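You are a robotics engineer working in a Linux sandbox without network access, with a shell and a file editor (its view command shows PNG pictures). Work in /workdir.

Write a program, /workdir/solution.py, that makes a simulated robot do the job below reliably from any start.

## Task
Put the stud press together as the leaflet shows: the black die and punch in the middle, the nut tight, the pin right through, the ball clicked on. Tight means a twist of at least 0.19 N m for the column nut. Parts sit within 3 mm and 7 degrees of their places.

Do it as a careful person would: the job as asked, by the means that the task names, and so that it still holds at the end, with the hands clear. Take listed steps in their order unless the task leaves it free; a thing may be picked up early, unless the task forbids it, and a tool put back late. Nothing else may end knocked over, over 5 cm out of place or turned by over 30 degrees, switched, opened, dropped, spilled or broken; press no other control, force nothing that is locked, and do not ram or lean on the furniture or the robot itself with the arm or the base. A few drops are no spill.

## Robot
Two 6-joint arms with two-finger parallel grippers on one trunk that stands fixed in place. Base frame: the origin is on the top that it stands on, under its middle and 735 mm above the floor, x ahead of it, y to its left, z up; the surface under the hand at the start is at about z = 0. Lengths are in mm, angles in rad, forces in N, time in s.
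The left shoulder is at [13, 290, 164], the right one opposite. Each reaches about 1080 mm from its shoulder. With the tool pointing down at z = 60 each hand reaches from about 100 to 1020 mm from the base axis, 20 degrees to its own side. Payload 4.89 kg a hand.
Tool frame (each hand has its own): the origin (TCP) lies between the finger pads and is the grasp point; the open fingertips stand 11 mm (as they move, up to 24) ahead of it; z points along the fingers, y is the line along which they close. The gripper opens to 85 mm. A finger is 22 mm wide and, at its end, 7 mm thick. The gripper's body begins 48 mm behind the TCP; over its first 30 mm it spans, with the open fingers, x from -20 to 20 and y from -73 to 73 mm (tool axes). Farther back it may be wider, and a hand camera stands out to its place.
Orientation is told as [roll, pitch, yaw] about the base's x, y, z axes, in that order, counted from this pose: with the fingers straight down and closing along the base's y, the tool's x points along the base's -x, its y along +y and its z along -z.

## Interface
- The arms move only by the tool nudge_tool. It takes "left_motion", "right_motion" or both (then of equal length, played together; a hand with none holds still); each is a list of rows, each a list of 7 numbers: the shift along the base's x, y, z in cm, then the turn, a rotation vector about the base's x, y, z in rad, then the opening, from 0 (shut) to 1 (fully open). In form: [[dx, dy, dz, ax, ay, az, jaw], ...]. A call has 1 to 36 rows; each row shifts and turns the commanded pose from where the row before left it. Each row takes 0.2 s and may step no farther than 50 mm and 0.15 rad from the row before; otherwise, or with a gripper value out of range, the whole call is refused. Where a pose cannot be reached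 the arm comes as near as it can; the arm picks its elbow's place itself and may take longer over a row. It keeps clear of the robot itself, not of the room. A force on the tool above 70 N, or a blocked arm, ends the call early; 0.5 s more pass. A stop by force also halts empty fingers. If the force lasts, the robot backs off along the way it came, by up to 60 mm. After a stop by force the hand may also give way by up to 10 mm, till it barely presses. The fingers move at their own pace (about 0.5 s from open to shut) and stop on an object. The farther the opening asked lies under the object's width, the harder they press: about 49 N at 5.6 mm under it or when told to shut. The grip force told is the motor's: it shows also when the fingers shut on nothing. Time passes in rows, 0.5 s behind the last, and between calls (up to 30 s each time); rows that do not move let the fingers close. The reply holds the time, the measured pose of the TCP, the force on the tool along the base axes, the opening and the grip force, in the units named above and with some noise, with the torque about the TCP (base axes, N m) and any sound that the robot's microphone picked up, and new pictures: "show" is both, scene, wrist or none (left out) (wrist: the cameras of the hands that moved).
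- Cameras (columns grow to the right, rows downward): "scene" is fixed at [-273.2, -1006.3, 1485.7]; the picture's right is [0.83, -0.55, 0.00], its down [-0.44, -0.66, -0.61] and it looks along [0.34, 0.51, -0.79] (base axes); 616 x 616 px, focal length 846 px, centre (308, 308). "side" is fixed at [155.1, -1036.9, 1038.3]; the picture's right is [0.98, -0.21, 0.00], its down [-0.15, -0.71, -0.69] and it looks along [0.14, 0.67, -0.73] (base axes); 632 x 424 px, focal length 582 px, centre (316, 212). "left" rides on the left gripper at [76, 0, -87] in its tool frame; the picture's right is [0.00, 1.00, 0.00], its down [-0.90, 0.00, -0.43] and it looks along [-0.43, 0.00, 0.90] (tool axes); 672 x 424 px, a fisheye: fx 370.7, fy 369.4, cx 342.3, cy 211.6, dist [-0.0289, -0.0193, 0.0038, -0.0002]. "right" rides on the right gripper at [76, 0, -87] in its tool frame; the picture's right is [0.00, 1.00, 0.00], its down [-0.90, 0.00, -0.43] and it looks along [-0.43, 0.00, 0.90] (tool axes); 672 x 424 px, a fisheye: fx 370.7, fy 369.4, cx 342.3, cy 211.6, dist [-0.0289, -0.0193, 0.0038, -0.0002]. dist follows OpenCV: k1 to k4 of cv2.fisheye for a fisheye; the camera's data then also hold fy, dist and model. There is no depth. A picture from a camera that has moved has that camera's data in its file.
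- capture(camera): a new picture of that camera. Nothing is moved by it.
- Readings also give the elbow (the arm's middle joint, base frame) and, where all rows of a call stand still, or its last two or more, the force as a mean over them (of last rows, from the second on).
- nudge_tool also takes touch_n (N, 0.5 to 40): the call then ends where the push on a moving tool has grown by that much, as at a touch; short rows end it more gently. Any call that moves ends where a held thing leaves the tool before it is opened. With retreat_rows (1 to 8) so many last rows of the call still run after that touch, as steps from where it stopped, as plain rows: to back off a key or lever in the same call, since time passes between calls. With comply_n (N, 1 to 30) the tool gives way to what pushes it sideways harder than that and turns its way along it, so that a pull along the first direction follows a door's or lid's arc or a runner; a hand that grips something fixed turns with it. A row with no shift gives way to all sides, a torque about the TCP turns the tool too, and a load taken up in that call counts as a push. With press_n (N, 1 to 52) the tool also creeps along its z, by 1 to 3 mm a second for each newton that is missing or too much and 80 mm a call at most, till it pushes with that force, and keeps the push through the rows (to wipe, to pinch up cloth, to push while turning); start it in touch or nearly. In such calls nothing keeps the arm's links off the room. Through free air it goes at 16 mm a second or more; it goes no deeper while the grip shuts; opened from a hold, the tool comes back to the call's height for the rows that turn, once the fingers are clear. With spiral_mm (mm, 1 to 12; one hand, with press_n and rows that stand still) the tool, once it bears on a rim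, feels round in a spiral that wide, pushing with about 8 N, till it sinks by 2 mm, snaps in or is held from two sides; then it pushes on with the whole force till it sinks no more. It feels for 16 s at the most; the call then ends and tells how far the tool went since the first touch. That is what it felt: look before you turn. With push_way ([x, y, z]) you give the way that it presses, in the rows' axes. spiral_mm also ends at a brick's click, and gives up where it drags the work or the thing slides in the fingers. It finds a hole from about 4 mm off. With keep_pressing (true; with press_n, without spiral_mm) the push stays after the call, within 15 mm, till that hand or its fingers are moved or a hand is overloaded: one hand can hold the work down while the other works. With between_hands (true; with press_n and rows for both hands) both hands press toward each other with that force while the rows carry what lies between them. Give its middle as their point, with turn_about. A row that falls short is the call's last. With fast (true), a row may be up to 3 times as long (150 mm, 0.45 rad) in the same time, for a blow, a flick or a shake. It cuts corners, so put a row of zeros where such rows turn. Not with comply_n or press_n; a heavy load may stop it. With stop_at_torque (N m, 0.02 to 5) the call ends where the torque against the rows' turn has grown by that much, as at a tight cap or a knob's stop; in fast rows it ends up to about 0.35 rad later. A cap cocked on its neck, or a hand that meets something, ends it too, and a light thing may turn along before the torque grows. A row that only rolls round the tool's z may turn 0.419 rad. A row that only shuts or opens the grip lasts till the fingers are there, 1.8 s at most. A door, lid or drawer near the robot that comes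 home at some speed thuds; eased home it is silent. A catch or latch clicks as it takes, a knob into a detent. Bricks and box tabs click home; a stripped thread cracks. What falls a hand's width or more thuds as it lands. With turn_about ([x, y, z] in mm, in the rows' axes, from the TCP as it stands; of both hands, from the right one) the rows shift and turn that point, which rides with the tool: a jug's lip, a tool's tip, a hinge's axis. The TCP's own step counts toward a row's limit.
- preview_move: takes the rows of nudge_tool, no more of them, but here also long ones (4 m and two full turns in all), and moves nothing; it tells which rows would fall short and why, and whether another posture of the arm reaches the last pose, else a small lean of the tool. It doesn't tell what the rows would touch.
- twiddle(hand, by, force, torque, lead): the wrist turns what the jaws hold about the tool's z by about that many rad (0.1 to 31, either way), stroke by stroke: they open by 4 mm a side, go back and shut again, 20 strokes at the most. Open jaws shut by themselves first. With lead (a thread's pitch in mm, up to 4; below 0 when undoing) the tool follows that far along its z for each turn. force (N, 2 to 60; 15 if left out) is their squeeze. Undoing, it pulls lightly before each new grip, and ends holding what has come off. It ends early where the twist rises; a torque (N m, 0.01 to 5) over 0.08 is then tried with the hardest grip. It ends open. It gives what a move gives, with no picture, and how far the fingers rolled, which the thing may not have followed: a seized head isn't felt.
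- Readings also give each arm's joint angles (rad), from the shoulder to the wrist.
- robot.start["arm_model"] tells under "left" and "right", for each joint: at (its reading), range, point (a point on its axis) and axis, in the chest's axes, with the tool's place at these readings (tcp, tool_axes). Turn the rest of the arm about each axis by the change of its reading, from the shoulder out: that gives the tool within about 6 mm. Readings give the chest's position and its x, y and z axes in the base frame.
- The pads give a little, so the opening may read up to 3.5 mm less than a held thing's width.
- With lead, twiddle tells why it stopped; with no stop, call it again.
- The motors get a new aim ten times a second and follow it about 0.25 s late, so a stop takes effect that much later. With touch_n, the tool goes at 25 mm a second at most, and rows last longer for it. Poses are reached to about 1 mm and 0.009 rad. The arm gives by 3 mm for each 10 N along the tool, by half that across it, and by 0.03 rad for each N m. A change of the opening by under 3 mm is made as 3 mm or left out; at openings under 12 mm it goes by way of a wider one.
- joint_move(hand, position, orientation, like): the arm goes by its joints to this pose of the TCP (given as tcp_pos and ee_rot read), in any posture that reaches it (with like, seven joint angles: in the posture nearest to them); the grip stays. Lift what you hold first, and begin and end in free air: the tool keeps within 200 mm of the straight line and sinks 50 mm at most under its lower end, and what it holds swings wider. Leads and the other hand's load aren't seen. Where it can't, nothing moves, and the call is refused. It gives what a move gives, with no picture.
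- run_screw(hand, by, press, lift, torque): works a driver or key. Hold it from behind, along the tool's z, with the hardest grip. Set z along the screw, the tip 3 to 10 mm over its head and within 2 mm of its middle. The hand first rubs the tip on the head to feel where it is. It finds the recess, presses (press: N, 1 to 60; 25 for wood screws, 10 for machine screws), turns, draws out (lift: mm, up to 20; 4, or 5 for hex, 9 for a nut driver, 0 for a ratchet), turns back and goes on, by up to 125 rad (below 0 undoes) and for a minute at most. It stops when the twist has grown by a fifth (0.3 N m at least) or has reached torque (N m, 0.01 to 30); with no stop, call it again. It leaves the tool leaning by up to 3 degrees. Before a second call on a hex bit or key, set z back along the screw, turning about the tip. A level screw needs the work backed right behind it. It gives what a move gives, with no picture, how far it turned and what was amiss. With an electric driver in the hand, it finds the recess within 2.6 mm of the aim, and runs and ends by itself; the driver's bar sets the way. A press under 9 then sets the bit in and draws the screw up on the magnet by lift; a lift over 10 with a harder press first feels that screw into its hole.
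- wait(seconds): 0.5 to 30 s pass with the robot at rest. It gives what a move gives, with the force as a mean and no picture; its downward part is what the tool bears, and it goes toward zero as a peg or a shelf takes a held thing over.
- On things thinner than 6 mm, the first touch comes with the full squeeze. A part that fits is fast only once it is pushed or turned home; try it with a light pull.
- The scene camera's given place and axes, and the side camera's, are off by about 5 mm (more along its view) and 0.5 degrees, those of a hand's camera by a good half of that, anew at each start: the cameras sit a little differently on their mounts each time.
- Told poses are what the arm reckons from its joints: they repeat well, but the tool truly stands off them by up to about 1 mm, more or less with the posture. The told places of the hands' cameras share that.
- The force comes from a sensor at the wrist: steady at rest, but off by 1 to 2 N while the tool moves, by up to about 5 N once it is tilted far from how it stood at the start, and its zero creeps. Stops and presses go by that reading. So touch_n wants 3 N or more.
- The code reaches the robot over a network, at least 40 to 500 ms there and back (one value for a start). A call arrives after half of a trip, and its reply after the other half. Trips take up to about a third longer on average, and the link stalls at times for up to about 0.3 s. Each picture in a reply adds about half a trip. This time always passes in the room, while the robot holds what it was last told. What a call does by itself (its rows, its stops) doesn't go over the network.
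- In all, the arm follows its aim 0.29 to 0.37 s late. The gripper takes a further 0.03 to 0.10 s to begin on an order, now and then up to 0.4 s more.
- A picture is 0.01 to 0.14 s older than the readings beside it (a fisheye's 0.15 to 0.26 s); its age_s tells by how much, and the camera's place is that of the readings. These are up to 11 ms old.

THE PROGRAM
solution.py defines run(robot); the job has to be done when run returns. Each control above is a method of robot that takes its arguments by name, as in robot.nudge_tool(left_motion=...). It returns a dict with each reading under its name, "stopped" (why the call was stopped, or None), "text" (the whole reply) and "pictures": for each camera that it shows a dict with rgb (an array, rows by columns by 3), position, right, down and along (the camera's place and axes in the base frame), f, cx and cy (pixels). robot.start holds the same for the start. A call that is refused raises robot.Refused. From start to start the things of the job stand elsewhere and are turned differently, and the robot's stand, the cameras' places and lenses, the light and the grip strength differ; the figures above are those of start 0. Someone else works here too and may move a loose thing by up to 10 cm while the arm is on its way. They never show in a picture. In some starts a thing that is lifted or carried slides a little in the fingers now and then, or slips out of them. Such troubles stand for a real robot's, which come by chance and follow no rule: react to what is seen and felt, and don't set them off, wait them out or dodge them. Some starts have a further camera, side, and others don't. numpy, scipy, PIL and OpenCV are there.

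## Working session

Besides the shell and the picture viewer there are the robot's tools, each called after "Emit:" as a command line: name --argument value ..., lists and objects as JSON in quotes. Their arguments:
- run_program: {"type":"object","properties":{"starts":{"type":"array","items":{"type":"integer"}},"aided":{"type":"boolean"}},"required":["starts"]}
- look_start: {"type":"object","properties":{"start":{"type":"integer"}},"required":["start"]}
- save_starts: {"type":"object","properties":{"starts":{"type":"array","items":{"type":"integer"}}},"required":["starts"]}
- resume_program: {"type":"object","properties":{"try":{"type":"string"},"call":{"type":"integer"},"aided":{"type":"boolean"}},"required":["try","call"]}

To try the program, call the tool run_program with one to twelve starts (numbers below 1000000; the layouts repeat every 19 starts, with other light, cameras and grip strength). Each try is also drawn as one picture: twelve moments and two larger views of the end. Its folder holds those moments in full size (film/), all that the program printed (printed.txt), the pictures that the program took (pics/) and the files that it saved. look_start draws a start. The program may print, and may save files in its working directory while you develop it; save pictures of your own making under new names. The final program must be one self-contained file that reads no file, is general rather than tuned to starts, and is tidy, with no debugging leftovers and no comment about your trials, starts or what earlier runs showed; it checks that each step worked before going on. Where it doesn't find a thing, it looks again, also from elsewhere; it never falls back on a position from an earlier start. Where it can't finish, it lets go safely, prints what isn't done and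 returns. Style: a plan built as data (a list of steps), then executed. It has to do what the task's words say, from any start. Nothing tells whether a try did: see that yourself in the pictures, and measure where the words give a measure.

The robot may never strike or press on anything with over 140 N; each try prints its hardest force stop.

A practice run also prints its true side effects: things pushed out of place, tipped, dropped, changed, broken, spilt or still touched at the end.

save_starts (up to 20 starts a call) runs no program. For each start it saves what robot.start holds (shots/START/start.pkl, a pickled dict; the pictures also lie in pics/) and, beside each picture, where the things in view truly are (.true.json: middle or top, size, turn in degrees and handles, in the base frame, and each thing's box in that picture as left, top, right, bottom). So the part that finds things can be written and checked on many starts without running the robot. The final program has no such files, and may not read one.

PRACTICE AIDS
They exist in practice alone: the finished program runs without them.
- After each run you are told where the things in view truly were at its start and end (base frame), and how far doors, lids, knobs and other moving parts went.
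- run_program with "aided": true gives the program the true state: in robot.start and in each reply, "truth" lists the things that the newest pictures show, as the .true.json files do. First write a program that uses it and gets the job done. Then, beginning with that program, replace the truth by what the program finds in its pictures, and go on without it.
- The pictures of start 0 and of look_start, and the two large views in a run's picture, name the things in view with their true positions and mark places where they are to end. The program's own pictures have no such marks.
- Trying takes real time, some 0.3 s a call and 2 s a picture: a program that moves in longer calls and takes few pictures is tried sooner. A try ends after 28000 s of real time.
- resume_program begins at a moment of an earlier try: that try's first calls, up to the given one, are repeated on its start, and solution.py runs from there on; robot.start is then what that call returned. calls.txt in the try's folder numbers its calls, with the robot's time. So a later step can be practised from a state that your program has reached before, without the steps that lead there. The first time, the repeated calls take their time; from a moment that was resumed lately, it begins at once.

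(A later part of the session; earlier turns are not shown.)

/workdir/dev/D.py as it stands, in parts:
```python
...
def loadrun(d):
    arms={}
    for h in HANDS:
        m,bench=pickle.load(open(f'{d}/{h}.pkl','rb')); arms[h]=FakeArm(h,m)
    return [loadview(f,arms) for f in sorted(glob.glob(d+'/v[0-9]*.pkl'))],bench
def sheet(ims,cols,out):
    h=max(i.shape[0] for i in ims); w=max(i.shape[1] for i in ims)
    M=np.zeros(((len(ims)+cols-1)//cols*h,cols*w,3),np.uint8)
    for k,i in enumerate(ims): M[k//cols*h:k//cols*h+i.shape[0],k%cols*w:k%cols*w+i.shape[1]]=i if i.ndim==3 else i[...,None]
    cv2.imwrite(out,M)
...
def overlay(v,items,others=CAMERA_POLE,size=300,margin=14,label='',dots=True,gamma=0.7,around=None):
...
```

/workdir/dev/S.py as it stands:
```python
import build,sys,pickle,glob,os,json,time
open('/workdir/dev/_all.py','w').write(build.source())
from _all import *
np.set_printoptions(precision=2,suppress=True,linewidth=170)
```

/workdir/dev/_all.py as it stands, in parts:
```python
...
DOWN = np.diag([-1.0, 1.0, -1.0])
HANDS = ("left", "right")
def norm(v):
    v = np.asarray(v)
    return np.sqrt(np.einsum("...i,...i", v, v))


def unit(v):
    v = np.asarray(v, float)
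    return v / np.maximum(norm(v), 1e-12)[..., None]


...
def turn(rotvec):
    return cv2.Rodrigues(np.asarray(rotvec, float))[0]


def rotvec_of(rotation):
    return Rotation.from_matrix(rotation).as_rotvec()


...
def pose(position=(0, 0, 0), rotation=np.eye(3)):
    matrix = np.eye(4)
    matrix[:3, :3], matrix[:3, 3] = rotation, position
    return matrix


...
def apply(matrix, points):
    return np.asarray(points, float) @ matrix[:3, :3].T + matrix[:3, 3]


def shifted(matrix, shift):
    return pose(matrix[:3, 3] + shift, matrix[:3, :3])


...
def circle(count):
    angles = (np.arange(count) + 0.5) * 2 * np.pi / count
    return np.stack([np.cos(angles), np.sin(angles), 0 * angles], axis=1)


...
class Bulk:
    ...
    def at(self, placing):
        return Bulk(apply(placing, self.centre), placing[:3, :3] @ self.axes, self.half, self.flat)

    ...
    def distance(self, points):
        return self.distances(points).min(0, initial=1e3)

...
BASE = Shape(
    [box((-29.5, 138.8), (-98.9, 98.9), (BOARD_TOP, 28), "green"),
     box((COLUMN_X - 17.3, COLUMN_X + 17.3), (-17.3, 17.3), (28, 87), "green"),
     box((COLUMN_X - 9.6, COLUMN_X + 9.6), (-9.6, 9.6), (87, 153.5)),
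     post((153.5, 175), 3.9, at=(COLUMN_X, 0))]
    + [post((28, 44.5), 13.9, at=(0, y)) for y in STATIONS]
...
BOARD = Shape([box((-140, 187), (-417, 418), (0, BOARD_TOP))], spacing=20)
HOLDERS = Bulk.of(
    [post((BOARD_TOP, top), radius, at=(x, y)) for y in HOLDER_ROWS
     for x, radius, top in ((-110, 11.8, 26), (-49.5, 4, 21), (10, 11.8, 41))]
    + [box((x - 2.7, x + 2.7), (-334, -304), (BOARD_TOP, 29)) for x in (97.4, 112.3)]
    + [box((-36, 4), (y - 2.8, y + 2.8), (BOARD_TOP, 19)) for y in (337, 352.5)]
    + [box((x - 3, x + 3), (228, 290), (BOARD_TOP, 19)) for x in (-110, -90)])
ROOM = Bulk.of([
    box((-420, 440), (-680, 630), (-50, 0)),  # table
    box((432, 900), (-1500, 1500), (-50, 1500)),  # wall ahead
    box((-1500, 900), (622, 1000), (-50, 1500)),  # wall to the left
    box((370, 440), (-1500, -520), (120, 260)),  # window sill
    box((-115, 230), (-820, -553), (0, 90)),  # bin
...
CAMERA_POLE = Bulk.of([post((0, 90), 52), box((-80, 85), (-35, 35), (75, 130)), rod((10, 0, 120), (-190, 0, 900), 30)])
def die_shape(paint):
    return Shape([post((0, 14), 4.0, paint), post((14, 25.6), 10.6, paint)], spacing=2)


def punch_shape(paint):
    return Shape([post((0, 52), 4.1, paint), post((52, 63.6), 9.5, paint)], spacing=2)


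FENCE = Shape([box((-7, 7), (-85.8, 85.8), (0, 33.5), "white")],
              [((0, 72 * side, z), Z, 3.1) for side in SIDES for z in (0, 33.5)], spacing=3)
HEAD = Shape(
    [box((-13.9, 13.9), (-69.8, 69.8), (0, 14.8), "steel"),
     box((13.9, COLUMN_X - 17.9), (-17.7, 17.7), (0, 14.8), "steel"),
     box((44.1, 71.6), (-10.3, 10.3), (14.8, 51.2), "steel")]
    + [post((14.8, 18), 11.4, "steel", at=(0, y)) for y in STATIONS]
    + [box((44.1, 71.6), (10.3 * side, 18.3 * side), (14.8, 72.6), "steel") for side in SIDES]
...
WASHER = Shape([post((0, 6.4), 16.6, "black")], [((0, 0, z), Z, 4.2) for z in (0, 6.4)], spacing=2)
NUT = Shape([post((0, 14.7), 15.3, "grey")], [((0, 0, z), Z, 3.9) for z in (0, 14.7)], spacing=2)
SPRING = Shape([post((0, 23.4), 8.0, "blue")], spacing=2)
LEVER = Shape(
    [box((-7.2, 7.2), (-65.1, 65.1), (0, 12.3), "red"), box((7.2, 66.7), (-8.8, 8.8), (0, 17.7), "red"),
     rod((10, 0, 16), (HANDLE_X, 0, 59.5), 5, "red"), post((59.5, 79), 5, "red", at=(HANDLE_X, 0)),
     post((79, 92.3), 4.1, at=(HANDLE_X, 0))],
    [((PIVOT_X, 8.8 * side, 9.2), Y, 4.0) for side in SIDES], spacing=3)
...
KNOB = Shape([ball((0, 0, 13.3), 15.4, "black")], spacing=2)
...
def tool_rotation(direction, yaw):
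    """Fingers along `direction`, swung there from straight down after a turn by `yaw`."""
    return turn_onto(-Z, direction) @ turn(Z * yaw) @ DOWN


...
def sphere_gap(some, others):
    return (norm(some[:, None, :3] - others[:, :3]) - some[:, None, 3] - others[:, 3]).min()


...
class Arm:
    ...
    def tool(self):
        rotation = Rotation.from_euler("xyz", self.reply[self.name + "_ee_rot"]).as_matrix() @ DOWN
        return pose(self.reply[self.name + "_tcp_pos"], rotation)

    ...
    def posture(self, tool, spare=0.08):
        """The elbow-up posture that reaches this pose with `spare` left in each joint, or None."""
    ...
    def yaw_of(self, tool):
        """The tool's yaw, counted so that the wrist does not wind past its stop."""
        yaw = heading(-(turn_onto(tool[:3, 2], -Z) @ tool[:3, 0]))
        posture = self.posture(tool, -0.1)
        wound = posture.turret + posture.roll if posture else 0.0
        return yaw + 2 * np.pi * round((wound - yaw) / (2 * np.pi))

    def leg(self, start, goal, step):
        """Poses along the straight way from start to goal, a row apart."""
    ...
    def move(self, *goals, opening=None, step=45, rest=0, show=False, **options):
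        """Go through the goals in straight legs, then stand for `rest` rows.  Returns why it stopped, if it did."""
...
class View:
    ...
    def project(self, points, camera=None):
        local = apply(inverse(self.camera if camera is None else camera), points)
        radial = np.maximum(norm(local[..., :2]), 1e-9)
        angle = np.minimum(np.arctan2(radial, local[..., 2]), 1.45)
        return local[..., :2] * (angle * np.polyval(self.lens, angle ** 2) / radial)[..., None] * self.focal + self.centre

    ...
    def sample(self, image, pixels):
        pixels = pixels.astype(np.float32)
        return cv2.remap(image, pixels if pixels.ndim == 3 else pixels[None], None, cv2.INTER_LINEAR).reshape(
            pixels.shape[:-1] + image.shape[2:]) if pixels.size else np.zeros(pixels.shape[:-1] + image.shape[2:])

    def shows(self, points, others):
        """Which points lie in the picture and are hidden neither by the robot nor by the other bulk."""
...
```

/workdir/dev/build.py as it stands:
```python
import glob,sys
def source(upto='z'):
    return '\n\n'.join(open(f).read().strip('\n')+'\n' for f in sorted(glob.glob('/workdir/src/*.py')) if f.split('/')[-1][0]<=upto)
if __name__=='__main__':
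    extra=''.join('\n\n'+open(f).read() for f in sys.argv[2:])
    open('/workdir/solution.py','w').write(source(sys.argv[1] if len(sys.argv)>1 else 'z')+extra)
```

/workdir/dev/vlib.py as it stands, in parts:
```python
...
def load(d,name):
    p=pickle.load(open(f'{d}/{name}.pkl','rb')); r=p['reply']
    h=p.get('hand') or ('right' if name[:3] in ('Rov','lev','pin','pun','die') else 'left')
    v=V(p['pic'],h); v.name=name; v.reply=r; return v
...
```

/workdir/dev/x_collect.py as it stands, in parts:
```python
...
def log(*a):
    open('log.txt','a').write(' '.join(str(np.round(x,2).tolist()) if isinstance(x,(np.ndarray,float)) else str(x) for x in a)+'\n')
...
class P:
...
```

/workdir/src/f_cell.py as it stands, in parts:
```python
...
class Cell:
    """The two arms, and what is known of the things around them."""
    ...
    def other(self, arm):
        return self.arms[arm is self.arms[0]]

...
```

```bash
cd /workdir; grep -n -B3 -A2 -e 95.92 -e 90.28 runs/013*/log.txt | cut -c1-120; cd dev; python3 - <<'E'
from D import *
class Rb: start=pickle.load(open('/workdir/shots/1/start.pkl','rb'))
a=Arm(Rb,'right')
for r in ('5','8','7'):
    vs,b=loadrun('../runs/013_start'+r)
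    for v in vs:
        if 'die' in v.name:
            T=v.data['tool']; P=a.posture(T,0)
            print(r,v.name,T[:3,3],T[:3,2],round(a.yaw_of(T),2),P and np.round([P.turret,P.roll,sphere_gap(P.hand,P.trunk),sphere_gap(P.wrist,P.trunk),norm((T[:3,3]-242*T[:3,2]-a.root)[:2])],2))
E
```

```text
runs/013_start4/log.txt-38-edge fence 237.25 1.06 8.47
runs/013_start4/log.txt-39-press head 253.33 -0.39 4.76
runs/013_start4/log.txt-40-press head 253.82 -1.89 4.39
runs/013_start4/log.txt:41:handle ball 190.28 -0.69 4.47
runs/013_start4/log.txt-42-handle ball 274.49 1.11 5.27
runs/013_start4/log.txt-43-handle ball 190.33 -1.59 6.16
--
runs/013_start5/log.txt-27-stud punch 193.05 0.49 4.97
runs/013_start5/log.txt-28-stud punch 191.98 1.99 3.42
runs/013_start5/log.txt-29-stud die 180.68 2.27 2.27
runs/013_start5/log.txt:30:stud die 334.59 -1.93 95.92
runs/013_start5/log.txt-31-press lever 241.14 0.29 3.98
runs/013_start5/log.txt-32-press lever 240.45 1.79 3.38
--
runs/013_start8/log.txt-19-eyelet punch 195.63 0.83 5.44
runs/013_start8/log.txt-20-eyelet punch 231.17 2.32 4.13
runs/013_start8/log.txt-21-eyelet die 184.58 2.38 2.99
runs/013_start8/log.txt:22:eyelet die 183.91 2.98 90.28
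runs/013_start8/log.txt-23-return spring 179.11 -0.16 5.21
runs/013_start8/log.txt-24-return spring 216.22 1.65 5.05
5 v030_eyelet_die [ 208.  -323.4  110.3] [ 0.24 -0.28 -0.93] -0.85 [  0.27  -1.1   32.31  39.04 186.65]
5 v031_eyelet_die [ 248.5 -443.3  224.6] [-0.1   0.35 -0.93] 1.85 [ -1.07   2.94  38.8  190.34 238.49]
5 v034_stud_die [ 244.4 -305.1  111.9] [-0.24  0.28 -0.93] 2.27 [ -0.39   2.69  32.38 108.41 246.37]
5 v035_stud_die [ 276.3 -188.9  230.4] [-0.13 -0.35 -0.93] -1.93 [  0.56  -2.53 220.41 241.31 401.44]
5 v038_stud_die [ 243.4 -241.7  111.7] [-0.22  0.3  -0.93] 2.18 [ -0.13   2.34  53.26 107.31 258.53]
5 v039_stud_die [ 222.1 -226.   112.2] [ 0.37 -0.08 -0.93] -0.23 [  0.61  -0.79  80.47  47.23 225.74]
8 v026_eyelet_die [ 229.7 -286.5  108.5] [-0.27  0.26 -0.93] 2.38 [ -0.29   2.7   31.07 105.19 244.77]
8 v027_eyelet_die [ 210.3 -274.3  108.5] [-0.1   0.01 -1.  ] 2.98 [  0.05   2.93  50.96  87.69 224.95]
8 v030_stud_die [ 242.8 -256.5  111.9] [-0.2   0.31 -0.93] 2.14 [ -0.21   2.38  39.82 102.63 247.02]
8 v031_stud_die [ 221.5 -241.8  112. ] [ 0.36 -0.1  -0.93] -0.26 [  0.54  -0.76  65.13  42.43 215.29]
8 v034_stud_die [ 228.9 -192.8  112.1] [ 0.17  0.33 -0.93] 1.09 [  0.1    0.96  43.6   38.79 195.22]
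8 v035_stud_die [ 222.8 -174.   112.1] [ 0.34 -0.14 -0.93] -0.41 [  0.82  -1.2  154.56  96.93 291.76]
7 v026_eyelet_die [ 130.7 -258.1   99.5] [ 0.32 -0.2  -0.93] -0.56 [  0.9   -1.46  39.7   48.42 209.67]
7 v027_eyelet_die [ 140.1 -251.7   98.6] [ 0.04 -0.37 -0.93] -1.47 [  0.78  -2.28  67.17 100.56 267.06]
7 v030_stud_die [ 218.8 -238.8  105.2] [-0.23  0.29 -0.93] 2.26 [ -0.11   2.4   35.23  95.77 242.27]
7 v031_stud_die [ 224.  -227.3  105.8] [-0.37 -0.01 -0.93] 3.16 [  0.22   2.95 118.83 148.15 321.  ]
7 v034_stud_die [ 135.2 -135.2   99.8] [ 0.32  0.19 -0.93] 0.53 [  0.98  -0.43  89.68  41.36 238.62]
7 v035_stud_die [ 163.6 -161.2  125.6] [-0.17  0.33 -0.93] 2.03 [  0.27   1.78  54.42  88.72 229.59]
```

```bash
cd /workdir/dev; python3 - <<'E'
from D import *
ims=[]
for r in (4,9,5,8,18,17):
    vs,b=loadrun(f'../runs/013_start{r}')
    t=[t for t in pickle.load(open(f'../runs/013_start{r}/truth.pkl','rb')) if 'ball' in t['name']][0]
    for v in vs:
        if 'ball' in v.name: ims.append(overlay(v,[(KNOB,pose(np.array(t['centre'])-[0,0,13.3]))],size=200,margin=5,dots=False,gamma=0.5,label=f"{r} T{t['tilt']}"))
sheet(ims,8,'../tmp/a.png')
E
```

```text
(no output)
```

View /workdir/tmp/a.png

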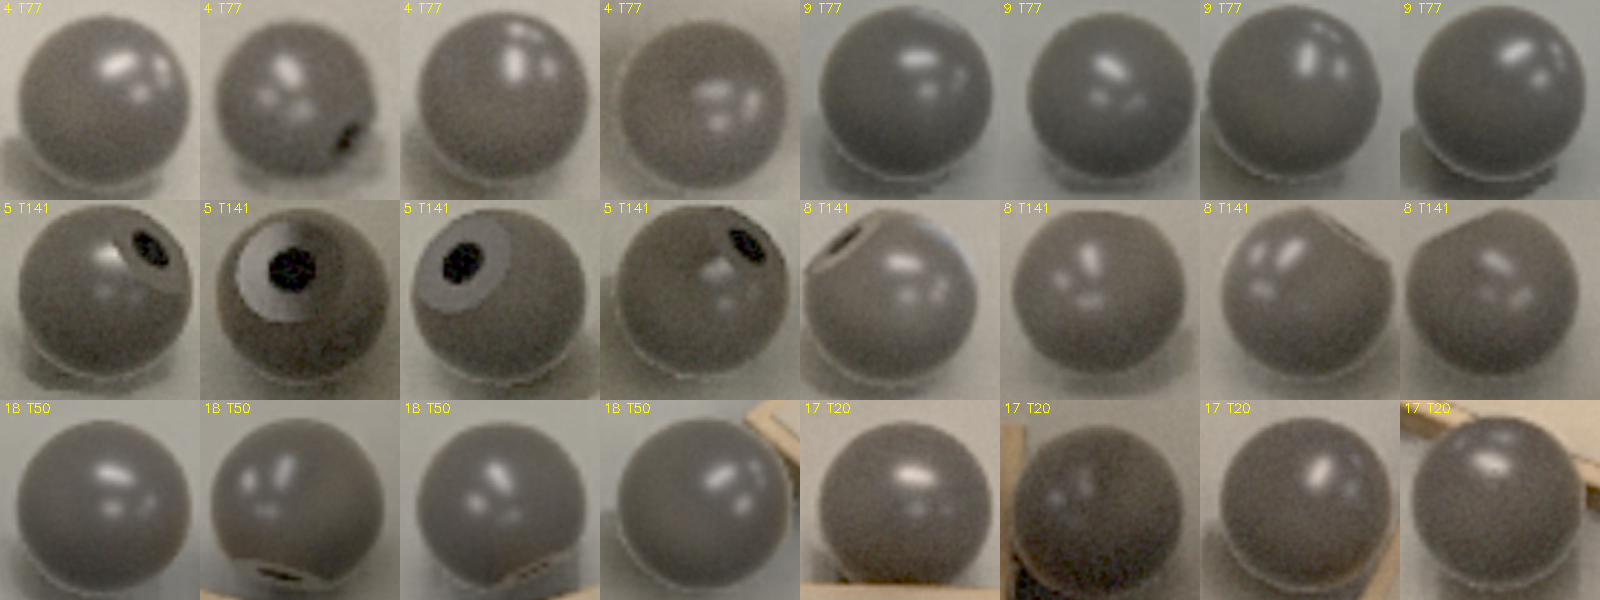

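```bash
cd /workdir
cat > dev/x_prev.py <<'E'
import pickle
def run(robot):
    cell=Cell(robot); L,R=cell.arms; rng=np.random.default_rng(int(L.tool[0,3]*10)); out=[]
    L.move(pose((480,380,330),DOWN)); R.move(pose((420,-280,300),DOWN))
    def ask(arm,goals,tag):
        poses=[p for a,b in zip([arm.aim]+goals,goals) for p in arm.leg(a,b,25)]
        if any(arm.posture(p,0.05) is None for p in poses): return False
        if len(poses)>36: poses=[poses[k] for k in np.linspace(0,len(poses)-1,36).round().astype(int)]
        rows,last=[],arm.aim
        for g in poses:
            rows.append([*map(float,(g[:3,3]-last[:3,3])/10),*map(float,rotvec_of(g[:3,:3]@last[:3,:3].T)),float(arm.opening/85)]); last=g
        try: r=robot.preview_move(**{arm.name+'_motion':rows})
        except robot.Refused as e: r={'text':'REF '+str(e)}
        out.append((tag,arm.name,poses,r['text'],cell.other(arm).tool)); return True
    def lean(m):
        a,t=rng.uniform(0,6.3),rng.uniform(0,m); return np.array([math.sin(t)*math.cos(a),math.sin(t)*math.sin(a),-math.cos(t)])
    n=0
    while n<170:
        g=pose((rng.uniform(100,330),rng.uniform(-480,-20),rng.uniform(15,260)),tool_rotation(lean(1.0),rng.uniform(-3.1,3.1)))
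        P=R.posture(g)
        if P is None or min(sphere_gap(P.hand,P.trunk),sphere_gap(P.wrist,P.trunk))>60: continue
        n+=ask(R,[shifted(g,Z*(300-g[2,3])*(n%2)),g],'self')
    R.move(pose((420,-380,300),DOWN))
    for lt in (0.8,1.2):
        T=pose((420,0,290),tool_rotation(np.array([0,-math.sin(lt),-math.cos(lt)]),rng.choice([-1.57,0,-0.8])))
        L.move(T,opening=30); n=0
        while n<40:
            d=lean(1.3)
            if d[1]<0.3: continue
            g=pose(T[:3,3]+rng.uniform(-1,1,3)*[60,25,25],tool_rotation(d,rng.uniform(-2,2)))
            n+=ask(R,[shifted(g,-130*g[:3,2]),g],'pair')
    pickle.dump(out,open('prev.pkl','wb'))
E
python3 dev/build.py z dev/x_prev.py
```

```text
(no output)
```

Emit:
run_program --starts '[1,13]'

```text
start 1: the program ran to its end; ended at 95 s after 255 calls; force stops 0; side effects: none; picture: runs/014_start1/film.png
truly, at the start (base frame, mm): edge fence middle [208.0, 159.0, 28.0], turned 79.0 degrees; press head middle [373.0, 245.0, 48.0], turned 73.0 degrees; thick washer middle [330.0, 385.0, 23.0], turned -90.0 degrees; stud die middle [235.0, -195.0, 26.0], turned -90.0 degrees; return spring middle [208.0, 46.0, 23.0], turned 169.0 degrees; stud punch middle [355.0, -195.0, 43.0], turned -90.0 degrees; eyelet die middle [241.0, -283.0, 24.0], turned 61.0 degrees; return spring middle [220.0, -240.0, 23.0], turned 12.0 degrees; eyelet punch middle [375.0, -270.0, 43.0], turned -19.0 degrees; stud die middle [291.0, -60.0, 24.0], turned 3.0 degrees; return spring middle [505.0, -297.0, 23.0], turned 52.0 degrees; stud punch middle [328.0, -97.0, 43.0], turned 96.0 degrees; press lever middle [467.0, -170.0, 58.0], turned -90.0 degrees; pivot pin middle [449.0, -294.0, 27.0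], turned 24.0 degrees; column nut middle [442.0, 404.0, 19.0], turned -166.0 degrees; handle ball middle [507.0, 363.0, 26.0], turned -166.0 degrees
truly, at the end (base frame, mm): edge fence middle [208.0, 159.0, 28.0], turned 79.0 degrees; press head middle [373.0, 245.0, 48.0], turned 73.0 degrees; thick washer middle [330.0, 385.0, 23.0], turned -90.0 degrees; stud die middle [235.0, -195.0, 26.0], turned -90.0 degrees; return spring middle [208.0, 46.0, 23.0], turned 169.0 degrees; stud punch middle [355.0, -195.0, 43.0], turned -90.0 degrees; eyelet die middle [241.0, -283.0, 24.0], turned 61.0 degrees; return spring middle [220.0, -240.0, 23.0], turned 12.0 degrees; eyelet punch middle [375.0, -270.0, 43.0], turned -19.0 degrees; stud die middle [291.0, -60.0, 24.0], turned 3.0 degrees; return spring middle [505.0, -297.0, 23.0], turned 52.0 degrees; stud punch middle [328.0, -97.0, 43.0], turned 96.0 degrees; press lever middle [467.0, -170.0, 58.0], turned -90.0 degrees; pivot pin middle [449.0, -294.0, 27.0], turned 24.0 degrees; column nut middle [442.0, 404.0, 19.0], turned -166.0 degrees; handle ball middle [507.0, 363.0, 26.0], turned -166.0 degrees

start 13: the program ran to its end; ended at 26 s after 255 calls; force stops 0; side effects: none; picture: runs/014_start13/film.png
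truly, at the start (base frame, mm): edge fence middle [222.0, 211.0, 28.0], turned 41.0 degrees; press head middle [414.0, 305.0, 48.0], turned -90.0 degrees; thick washer middle [330.0, 435.0, 23.0], turned -90.0 degrees; stud die middle [235.0, -145.0, 26.0], turned -90.0 degrees; return spring middle [196.0, -254.0, 12.0], turned 89.0 degrees; stud punch middle [355.0, -145.0, 43.0], turned -90.0 degrees; eyelet die middle [245.0, -238.0, 20.0], turned -161.0 degrees; return spring middle [337.0, -313.0, 23.0], turned 67.0 degrees; eyelet punch middle [298.0, -180.0, 43.0], turned 131.0 degrees; stud die middle [255.0, -54.0, 20.0], turned 148.0 degrees; return spring middle [209.0, -93.0, 23.0], turned -70.0 degrees; stud punch middle [287.0, -20.0, 43.0], turned 34.0 degrees; press lever middle [465.0, -131.0, 58.0], turned -167.0 degrees; pivot pin middle [449.0, -244.0, 27.0], turned 24.0 degrees; column nut middle [394.0, 486.0, 19.0], turned -127.0 degrees; handle ball middle [525.0, 459.0, 26.0], turned 23.0 degrees
truly, at the end (base frame, mm): edge fence middle [222.0, 211.0, 28.0], turned 41.0 degrees; press head middle [414.0, 305.0, 48.0], turned -90.0 degrees; thick washer middle [330.0, 435.0, 23.0], turned -90.0 degrees; stud die middle [235.0, -145.0, 26.0], turned -90.0 degrees; return spring middle [196.0, -254.0, 12.0], turned 89.0 degrees; stud punch middle [355.0, -145.0, 43.0], turned -90.0 degrees; eyelet die middle [245.0, -238.0, 20.0], turned -161.0 degrees; return spring middle [337.0, -313.0, 23.0], turned 67.0 degrees; eyelet punch middle [298.0, -180.0, 43.0], turned 131.0 degrees; stud die middle [255.0, -54.0, 20.0], turned 148.0 degrees; return spring middle [209.0, -93.0, 23.0], turned -70.0 degrees; stud punch middle [287.0,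 -20.0, 43.0], turned 34.0 degrees; press lever middle [465.0, -131.0, 58.0], turned -167.0 degrees; pivot pin middle [449.0, -244.0, 27.0], turned 24.0 degrees; column nut middle [394.0, 486.0, 19.0], turned -127.0 degrees; handle ball middle [525.0, 459.0, 26.0], turned 23.0 degrees
```

```bash
cd /workdir/dev; python3 - <<'E'
from D import *
import re,collections
out=sum((pickle.load(open(f,'rb')) for f in glob.glob('../runs/014*/prev.pkl')),[])
c=collections.Counter((o[0],re.sub(r'-?[\d.]+','#',o[3])[:330]) for o in out)
for k,n in c.most_common(9): print(n,k)
print([o[3] for o in out if 'short' in o[3]][0])
E
```

```text
175 ('self', 'every row is in reach')
160 ('pair', 'every row is in reach')
33 ('self', "right hand would fall short: row # (row #: the arm would meet the robot's body; short by # mm and # rad; no clear posture reaches the last pose from here; it does with the tool turned by [#, #, #] rad about the base axes)")
16 ('self', "right hand would fall short: row #, # (row #: the arm would meet the robot's body; short by # mm and # rad; no clear posture reaches the last pose from here; it does with the tool turned by [#, #, #] rad about the base axes)")
16 ('self', "right hand would fall short: row #, #, # (row #: the arm would meet the robot's body; short by # mm and # rad; no clear posture reaches the last pose from here; it does with the tool turned by [#, #, #] rad about the base axes)")
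11 ('self', "right hand would fall short: row #, #, #, #, # (row #: the arm would meet the robot's body; short by # mm and # rad; no clear posture reaches the last pose from here)")
11 ('self', "right hand would fall short: row #, #, #, # (row #: the arm would meet the robot's body; short by # mm and # rad; no clear posture reaches the last pose from here; it does with the tool turned by [#, #, #] rad about the base axes)")
10 ('self', "right hand would fall short: row #, #, # (row #: the arm would meet the robot's body; short by # mm and # rad; no clear posture reaches the last pose from here)")
8 ('self', "right hand would fall short: row #, #, #, #, #, #, # (row #: the arm would meet the robot's body; short by # mm and # rad; no clear posture reaches the last pose from here; it does with the tool turned by [#, #, #] rad about the base axes)")
right hand would fall short: row 21, 22 (row 21: the arm would meet the robot's body; short by 11.0 mm and 0.087 rad; no clear posture reaches the last pose from here)
```

```bash
cd /workdir/dev; cat > t7.py <<'E'
from D import *
import re
class Rb: start=pickle.load(open('/workdir/shots/1/start.pkl','rb'))
a=Arm(Rb,'right'); L=Arm(Rb,'left')
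out=sum((pickle.load(open(f,'rb')) for f in glob.glob('../runs/014*/prev.pkl')),[])
good,bad=[],[]
for tag,h,poses,text,other in out:
    if tag!='self': continue
    m=re.search(r'\(row (\d+): (.*?);',text); k=int(m.group(1))-1 if m else len(poses)
    good+=poses[max(0,k-4):k]
    if m: bad.append((poses[k],m.group(2)))
print(set(b[1] for b in bad),len(good),len(bad))
def feats(T):
    P=a.posture(T,0); 
    g=lambda A,B:(norm(A[:,None,:3]-B[:,:3])-A[:,None,3]-B[:,3])
    pole=min((CAMERA_POLE.distance(S[:,:3])-S[:,3]).min() for S in (P.hand,P.wrist))
    return [g(P.hand,P.trunk).min(),g(P.wrist,P.trunk).min(),g(P.hand,P.forearm).min(),pole,*np.unravel_index(g(P.hand,P.trunk).argmin(),(9,17))]
G=np.array([feats(T) for T in good]); B=np.array([feats(T) for T,_ in bad])
if __name__=='__main__':
    m=lambda F:np.minimum(F[:,0],F[:,1])
    print('bad',np.histogram(m(B),np.arange(-30,90,10))[0]); print('good',np.histogram(m(G),np.arange(-30,90,10))[0])
    print(B[np.argsort(-m(B))[:22]].round().astype(int).tolist())
    print('pair', np.sort([sphere_gap(a.posture(o[2][-1],0).spheres,L.posture(o[4],0).spheres) for o in out if o[0]=='pair'])[:12].round())
E
python3 t7.py
```

```text
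{"the arm would meet the robot's body"} 1360 165
bad [ 2  3 11 38 38 42 16  2  2  4  1]
good [  0   0   3  12  43  92 175 250 262 160 133]
[[126, 201, 107, 361, 1, 7], [124, 196, 111, 362, 2, 7], [116, 210, 114, 369, 0, 7], [111, 206, 109, 360, 2, 7], [95, 216, 102, 357, 0, 7], [81, 220, 93, 358, 0, 6], [78, 220, 89, 364, 0, 6], [67, 146, 138, 240, 1, 9], [67, 221, 113, 394, 0, 7], [66, 156, 92, 347, 2, 6], [62, 220, 105, 385, 0, 7], [55, 218, 95, 351, 0, 9], [53, 182, 116, 353, 1, 7], [44, 84, 83, 373, 1, 1], [41, 144, 125, 358, 2, 7], [39, 48, 66, 213, 1, 1], [37, 171, 75, 199, 0, 6], [36, 164, 100, 320, 1, 7], [36, 171, 93, 291, 2, 7], [33, 155, 84, 249, 1, 6], [33, 170, 98, 319, 2, 7], [33, 87, 92, 222, 1, 6]]Traceback (most recent call last):
  File "/workdir/dev/t7.py", line 23, in <module>
    print('pair', np.sort([sphere_gap(a.posture(o[2][-1],0).spheres,L.posture(o[4],0).spheres) for o in out if o[0]=='pair'])[:12].round())
                                                                    ^^^^^^^^^^^^^^^^^^^^^^^^^
AttributeError: 'NoneType' object has no attribute 'spheres'
```

```bash
cd /workdir/dev; cat > t8.py <<'E'
from t7 import *
m=lambda F:np.minimum(F[:,0],F[:,1])
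for i in np.argsort(-m(B))[:20]:
    T=bad[i][0]; P=a.posture(T,0); print(B[i].round().astype(int),T[:3,3].round(),T[:3,2],round(P.turret,2),round(P.roll,2),'knee',P.forearm[-1,:3].round(),'wrist',P.wrist[-3,:3].round(), 'elbow', P.forearm[2,:3].round(), round(sphere_gap(P.forearm[5:],P.trunk[:12])))
pr=[(a.posture(o[2][-1],-.1),L.posture(o[4],-.1)) for o in out if o[0]=='pair']
print('pair', np.sort([sphere_gap(p.spheres,q.spheres) for p,q in pr if p and q])[:12].round())
print([ (o[4][:3,3],o[4][:3,2]) for o in out if o[0]=='pair'][::40])
E
python3 t8.py
```

```text
{"the arm would meet the robot's body"} 1360 165
[126 201 107 361   1   7] [ 303. -436.  300.] [ 0.2  -0.05 -0.98] -0.79 1.93 knee [  94. -444.  519.] wrist [ 250. -424.  551.] elbow [-178. -179.  421.] 149
[124 196 111 362   2   7] [ 312. -442.  300.] [ 0.27 -0.04 -0.96] -0.86 -1.19 knee [  88. -442.  512.] wrist [ 244. -432.  548.] elbow [-166. -160.  413.] 147
[116 210 114 369   0   7] [ 300. -406.  300.] [ 0.2   0.13 -0.97] -0.86 0.85 knee [  90. -444.  532.] wrist [ 248. -439.  550.] elbow [-160. -163.  421.] 153
[111 206 109 360   2   7] [ 289. -429.  300.] [ 0.18  0.01 -0.98] -0.87 -1.25 knee [  84. -437.  527.] wrist [ 242. -431.  553.] elbow [-164. -156.  411.] 151
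[ 95 216 102 357   0   7] [ 247. -419.  300.] [ 0.01  0.03 -1.  ] -0.85 1.64 knee [  82. -435.  543.] wrist [ 243. -426.  557.] elbow [-167. -161.  413.] 157
[ 81 220  93 358   0   6] [ 205. -427.  300.] [-0.15 -0.   -0.99] -0.87 -1.6 knee [  80. -433.  549.] wrist [ 244. -427.  554.] elbow [-163. -157.  413.] 159
[ 78 220  89 364   0   6] [ 194. -442.  300.] [-0.18 -0.01 -0.98] -0.96 1.44 knee [  76. -431.  547.] wrist [ 240. -438.  553.] elbow [-141. -135.  408.] 158
[ 67 146 138 240   1   9] [ 231. -179.  300.] [ 0.07  0.81 -0.58] -0.71 -2.67 knee [  73. -422.  503.] wrist [ 213. -388.  448.] elbow [-214. -182.  385.] 142
[ 67 221 113 394   0   7] [ 257. -415.  300.] [ 0.13  0.29 -0.95] -1.22 -0.99 knee [  73. -436.  553.] wrist [ 224. -489.  544.] elbow [-58. -95. 411.] 160
[ 66 156  92 347   2   6] [ 254. -453.  223.] [-0.02 -0.15 -0.99] -0.73 -1.54 knee [  99. -445.  454.] wrist [ 258. -414.  477.] elbow [-197. -192.  414.] 122
[ 62 220 105 385   0   7] [ 242. -429.  300.] [ 0.1   0.25 -0.96] -1.31 0.64 knee [  69. -428.  555.] wrist [ 216. -494.  547.] elbow [-31. -81. 404.] 161
[ 55 218  95 351   0   9] [ 190. -368.  300.] [-0.2   0.22 -0.96] -0.86 1.23 knee [  79. -431.  561.] wrist [ 240. -424.  546.] elbow [-165. -160.  415.] 163
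[ 53 182 116 353   1   7] [ 274. -345.  241.] [ 0.07  0.3  -0.95] -0.73 2.7 knee [ 100. -446.  487.] wrist [ 257. -421.  486.] elbow [-194. -195.  420.] 136
[ 44  84  83 373   1   1] [ 210. -427.   39.] [-0.55  0.04 -0.83] -0.55 1.83 knee [ 202. -500.  292.] wrist [ 351. -438.  253.] elbow [ -31. -364.  575.] 86
[ 41 144 125 358   2   7] [ 316. -361.  204.] [ 0.24  0.36 -0.9 ] -0.88 -1.32 knee [  97. -453.  435.] wrist [ 254. -454.  435.] elbow [-159. -157.  416.] 115
[ 39  48  66 213   1   1] [ 174. -328.   25.] [-0.22 -0.42 -0.88] 0.31 1.35 knee [ 178. -375.  274.] wrist [ 231. -219.  251.] elbow [ -67. -461.  568.] 56
[ 37 171  75 199   0   6] [ 142. -295.  132.] [-0.65 -0.45 -0.61] 0.36 0.65 knee [ 285. -327.  359.] wrist [ 308. -179.  290.] elbow [ -14. -448.  582.] 130
[ 36 164 100 320   1   7] [ 237. -394.  223.] [-0.01 -0.   -1.  ] -0.69 1.65 knee [  81. -428.  466.] wrist [ 239. -394.  480.] elbow [-220. -189.  386.] 126
[ 36 171  93 291   2   7] [ 202. -376.  232.] [-0.09 -0.08 -0.99] -0.5 -2.19 knee [  75. -420.  476.] wrist [ 225. -356.  487.] elbow [-262. -244.  380.] 131
[ 33 155  84 249   1   6] [ 175. -314.  101.] [-0.75 -0.16 -0.64] 0.03 1.23 knee [ 297. -405.  332.] wrist [ 368. -273.  265.] elbow [  -3. -422.  584.] 121
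pair [-55. -49. -46. -44. -44. -43. -43. -43. -42. -42. -41. -41.]
[(array([419.5,   0.3, 289.5]), array([-0.  , -0.72, -0.7 ])), (array([420.2,   1.1, 288.9]), array([-0.  , -0.93, -0.36])), (array([419.2,  -0.1, 289.9]), array([-0.  , -0.72, -0.7 ])), (array([419.3,   0.6, 289.6]), array([-0.  , -0.93, -0.36]))]
```

```bash
cd /workdir/dev; cat > t8.py <<'E'
from t7 import *
def f2(T):
    P=a.posture(T,0); links=np.concatenate([P.trunk[8:],P.forearm,P.wrist])
    return [sphere_gap(P.hand,P.trunk),sphere_gap(P.wrist,P.trunk),sphere_gap(P.hand,P.forearm),(CAMERA_POLE.distance(links[:,:3])-links[:,3]).min(),norm((T[:3,3]-242*T[:3,2]-a.root)[:2])]
G=np.array([f2(T) for T in good]); B=np.array([f2(T) for T,_ in bad])
for h,w,p in ((30,20,12),(35,25,12),(38,25,12),(38,25,30),(42,30,30)):
    ok=lambda F:(F[:,0]>h)&(F[:,1]>w)&(F[:,3]>p)
    print(h,w,p,ok(B).sum(),ok(G).sum())
print(B[ok(B)].round())
print(np.sort(B[B[:,0]>42][:,1])[:20].round(), np.sort(G[:,2])[:10].round())
E
python3 t8.py
```

```text
{"the arm would meet the robot's body"} 1360 165
30 20 12 19 1161
35 25 12 9 1096
38 25 12 6 1048
38 25 30 6 1008
42 30 30 3 946
[[ 62.  32.  91.  69. 223.]
 [ 44.  84.  83. 194. 283.]
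 [167.  30. 100. 155. 208.]]
[ 29.  29.  30.  32.  84. 146. 156. 182. 196. 201. 206. 210. 216. 218. 220. 220. 220. 221.] [-0. -0.  0.  2.  6.  6. 13. 14. 14. 16.]
```

```bash
cd /workdir
cd dev; cat >> D.py <<'E'
RUNS=[3,4,5,7,8,9,12,13,17,18]
def truth(r): return pickle.load(open(f'../runs/013_start{r}/truth.pkl','rb'))
def fixed(b): return (BASE.bulk+BOARD.bulk+HOLDERS+ROOM).at(b)+CAMERA_POLE
E
cat > t9.py <<'E'
from D import *
SH={'stud die':die_shape('brass'),'eyelet die':die_shape('black'),'stud punch':punch_shape('brass'),'eyelet punch':punch_shape('black'),'return spring':SPRING,'column nut':NUT,'thick washer':WASHER,'handle ball':KNOB,'press head':HEAD,'press lever':LEVER,'edge fence':FENCE}
data={}
for r in RUNS:
    vs,b=loadrun(f'../runs/013_start{r}'); F=fixed(b); tint={}
    g=apply(b,np.array([(x,y,11) for x in range(-130,180,15) for y in range(-400,400,15)]))
    for h in HANDS:
        tint[h]=np.median(np.concatenate([v.sample(v.rgb,v.project(g[v.shows(g,F)])) for v in vs if v.arm.name==h and 'base' in v.name]),0)
    print(r,tint)
    def add(n,v,P):
        if len(P): data.setdefault(n,[]).append(np.log((v.sample(cv2.GaussianBlur(v.rgb,(0,0),1),v.project(P))+8.)/(tint[v.arm.name]+8)))
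    for v in vs[::2]:
        add('board',v,g[v.shows(g,F)][::5])
        t=apply(b,np.array([(x,y,0) for x in (-180,200,215) for y in range(-500,560,25) if x>0 or abs(y)<200])); add('table',v,t[v.shows(t,F)])
        P,N,p=BASE.faces; W=apply(b,P[p=='green'][::9]); add('green',v,W[v.shows(W,F)])
        for t in truth(r):
            if t['tilt'] or t['name'] not in SH or (r==7 and 'head' in t['name']): continue
            sh=SH[t['name']]; R=turn(Z*math.radians(t['yaw']+90)); T=pose(np.array(t['centre'])-R@sh.centre,R)
            P,N,p=sh.faces; k=p!=''; W=apply(T,P[k]-0*N[k]); ok=v.shows(W,F+sh.bulk.at(T))&(((N[k]@R.T)*unit(v.eye-W)).sum(1)>0.5)
            add(t['name'],v,W[ok][::max(1,ok.sum()//30)])
        hp=apply(b,np.array([(10+8*c[0],y+8*c[1],41) for y in (-170,-300) for c in circle(6)]+[(10+12*c[0],y+12*c[1],28) for y in (-170,-300) for c in circle(6)])); add('wood',v,hp[v.shows(hp,F)])
ims=[]
for n,d in data.items():
    c=np.concatenate(d); u=c[:,0]-c[:,1]; w=c[:,1]-c[:,2]; l=c.mean(1)
    print(n,len(c),[np.percentile(x,(5,25,50,75,95)) for x in (u,w,l)])
    for a,bb,ra,rb in ((u,w,(-.8,1.2),(-.9,1.3)),(l,w,(-2.2,.8),(-.9,1.3))):
        H=np.histogram2d(bb,a,110,(rb,ra))[0]; im=cv2.resize((255*np.log1p(H)/np.log1p(H.max())).astype(np.uint8)[::-1],None,fx=1.8,fy=1.8)
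        x0=int(198*-ra[0]/(ra[1]-ra[0])); y0=int(198*rb[1]/(rb[1]-rb[0])); im=cv2.cvtColor(im,8); im[y0,:,2]=160; im[:,x0,2]=160; cv2.putText(im,n,(2,10),0,.4,(0,255,255)); ims.append(im)
sheet(ims,8,'../tmp/a.png'); pickle.dump(data,open('../tmp/paint.pkl','wb'))
E
python3 t9.py
```

```text
3 {'left': array([161., 133., 103.]), 'right': array([166., 142., 110.])}
4 {'left': array([173., 147., 112.]), 'right': array([165., 144., 110.])}
5 {'left': array([156., 131.,  97.]), 'right': array([145., 136., 107.])}
7 {'left': array([137., 116.,  88.]), 'right': array([140., 119.,  92.])}
8 {'left': array([165., 140., 106.]), 'right': array([150., 126.,  99.])}
9 {'left': array([125., 111.,  89.]), 'right': array([145., 122.,  94.])}
12 {'left': array([138.5, 115. ,  88. ]), 'right': array([142., 120.,  95.])}
13 {'left': array([124., 107.,  84.]), 'right': array([151., 125.,  96.])}
17 {'left': array([159., 129.,  96.]), 'right': array([147., 123.,  95.])}
18 {'left': array([145., 124.,  98.]), 'right': array([123., 106.,  83.])}
board 28197 [array([-0.08, -0.02, -0.01,  0.  ,  0.08]), array([-0.11, -0.02, -0.  ,  0.01,  0.05]), array([-0.65, -0.18,  0.02,  0.13,  0.24])]
table 11678 [array([-0.11, -0.1 , -0.09, -0.07, -0.  ]), array([-0.15, -0.13, -0.12, -0.1 , -0.03]), array([-0.58, -0.23, -0.11, -0.02,  0.13])]
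green 46451 [array([-0.51, -0.45, -0.39, -0.3 , -0.11]), array([-0.03,  0.06,  0.09,  0.12,  0.17]), array([-1.06, -0.59, -0.41, -0.31, -0.12])]
press head 5969 [array([-0.12, -0.09, -0.07, -0.04, -0.01]), array([-0.2 , -0.14, -0.09, -0.04, -0.01]), array([-0.71, -0.42, -0.28, -0.1 ,  0.4 ])]
thick washer 4893 [array([-0.11, -0.06, -0.01,  0.05,  0.11]), array([-0.24, -0.14, -0.04,  0.06,  0.16]), array([-1.95, -1.66, -1.49, -1.22, -0.43])]
return spring 15343 [array([-0.46, -0.39, -0.29, -0.18, -0.03]), array([-0.55, -0.48, -0.41, -0.29, -0.09]), array([-1.2 , -0.81, -0.62, -0.43, -0.14])]
stud punch 13415 [array([-0.03,  0.15,  0.21,  0.25,  0.31]), array([0.14, 0.64, 0.91, 1.11, 1.26]), array([-1.1 , -0.88, -0.72, -0.47,  0.27])]
eyelet die 2563 [array([-0.12, -0.09, -0.06, -0.01,  0.07]), array([-0.24, -0.19, -0.13, -0.04,  0.06]), array([-1.99, -1.64, -1.35, -0.99, -0.46])]
eyelet punch 6092 [array([-0.11, -0.05,  0.01,  0.04,  0.11]), array([-0.23, -0.12, -0.01,  0.05,  0.2 ]), array([-1.92, -1.67, -1.38, -0.93, -0.41])]
stud die 8313 [array([-0.05,  0.11,  0.17,  0.21,  0.26]), array([0.1 , 0.5 , 0.8 , 0.97, 1.16]), array([-1.12, -0.77, -0.55, -0.21,  0.37])]
press lever 4912 [array([0.22, 0.63, 0.8 , 0.91, 1.01]), array([-0.1 , -0.03,  0.  ,  0.06,  0.14]), array([-1.29, -1.  , -0.75, -0.52, -0.26])]
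column nut 3776 [array([-0.09, -0.05, -0.03, -0.01,  0.01]), array([-0.16, -0.06, -0.03,  0.  ,  0.03]), array([-0.87, -0.55, -0.34, -0.15,  0.13])]
handle ball 2369 [array([-0.1 , -0.07, -0.05, -0.02,  0.02]), array([-0.16, -0.11, -0.08, -0.05,  0.03]), array([-1.51, -1.26, -1.05, -0.66, -0.22])]
wood 3399 [array([0.02, 0.08, 0.1 , 0.14, 0.21]), array([0.02, 0.13, 0.17, 0.23, 0.79]), array([-0.89, -0.51, -0.2 ,  0.07,  0.22])]
edge fence 2522 [array([-0.1 , -0.08, -0.05, -0.03, -0.  ]), array([-0.14, -0.12, -0.08, -0.03,  0.01]), array([-0.46, -0.21,  0.06,  0.44,  0.57])]
```

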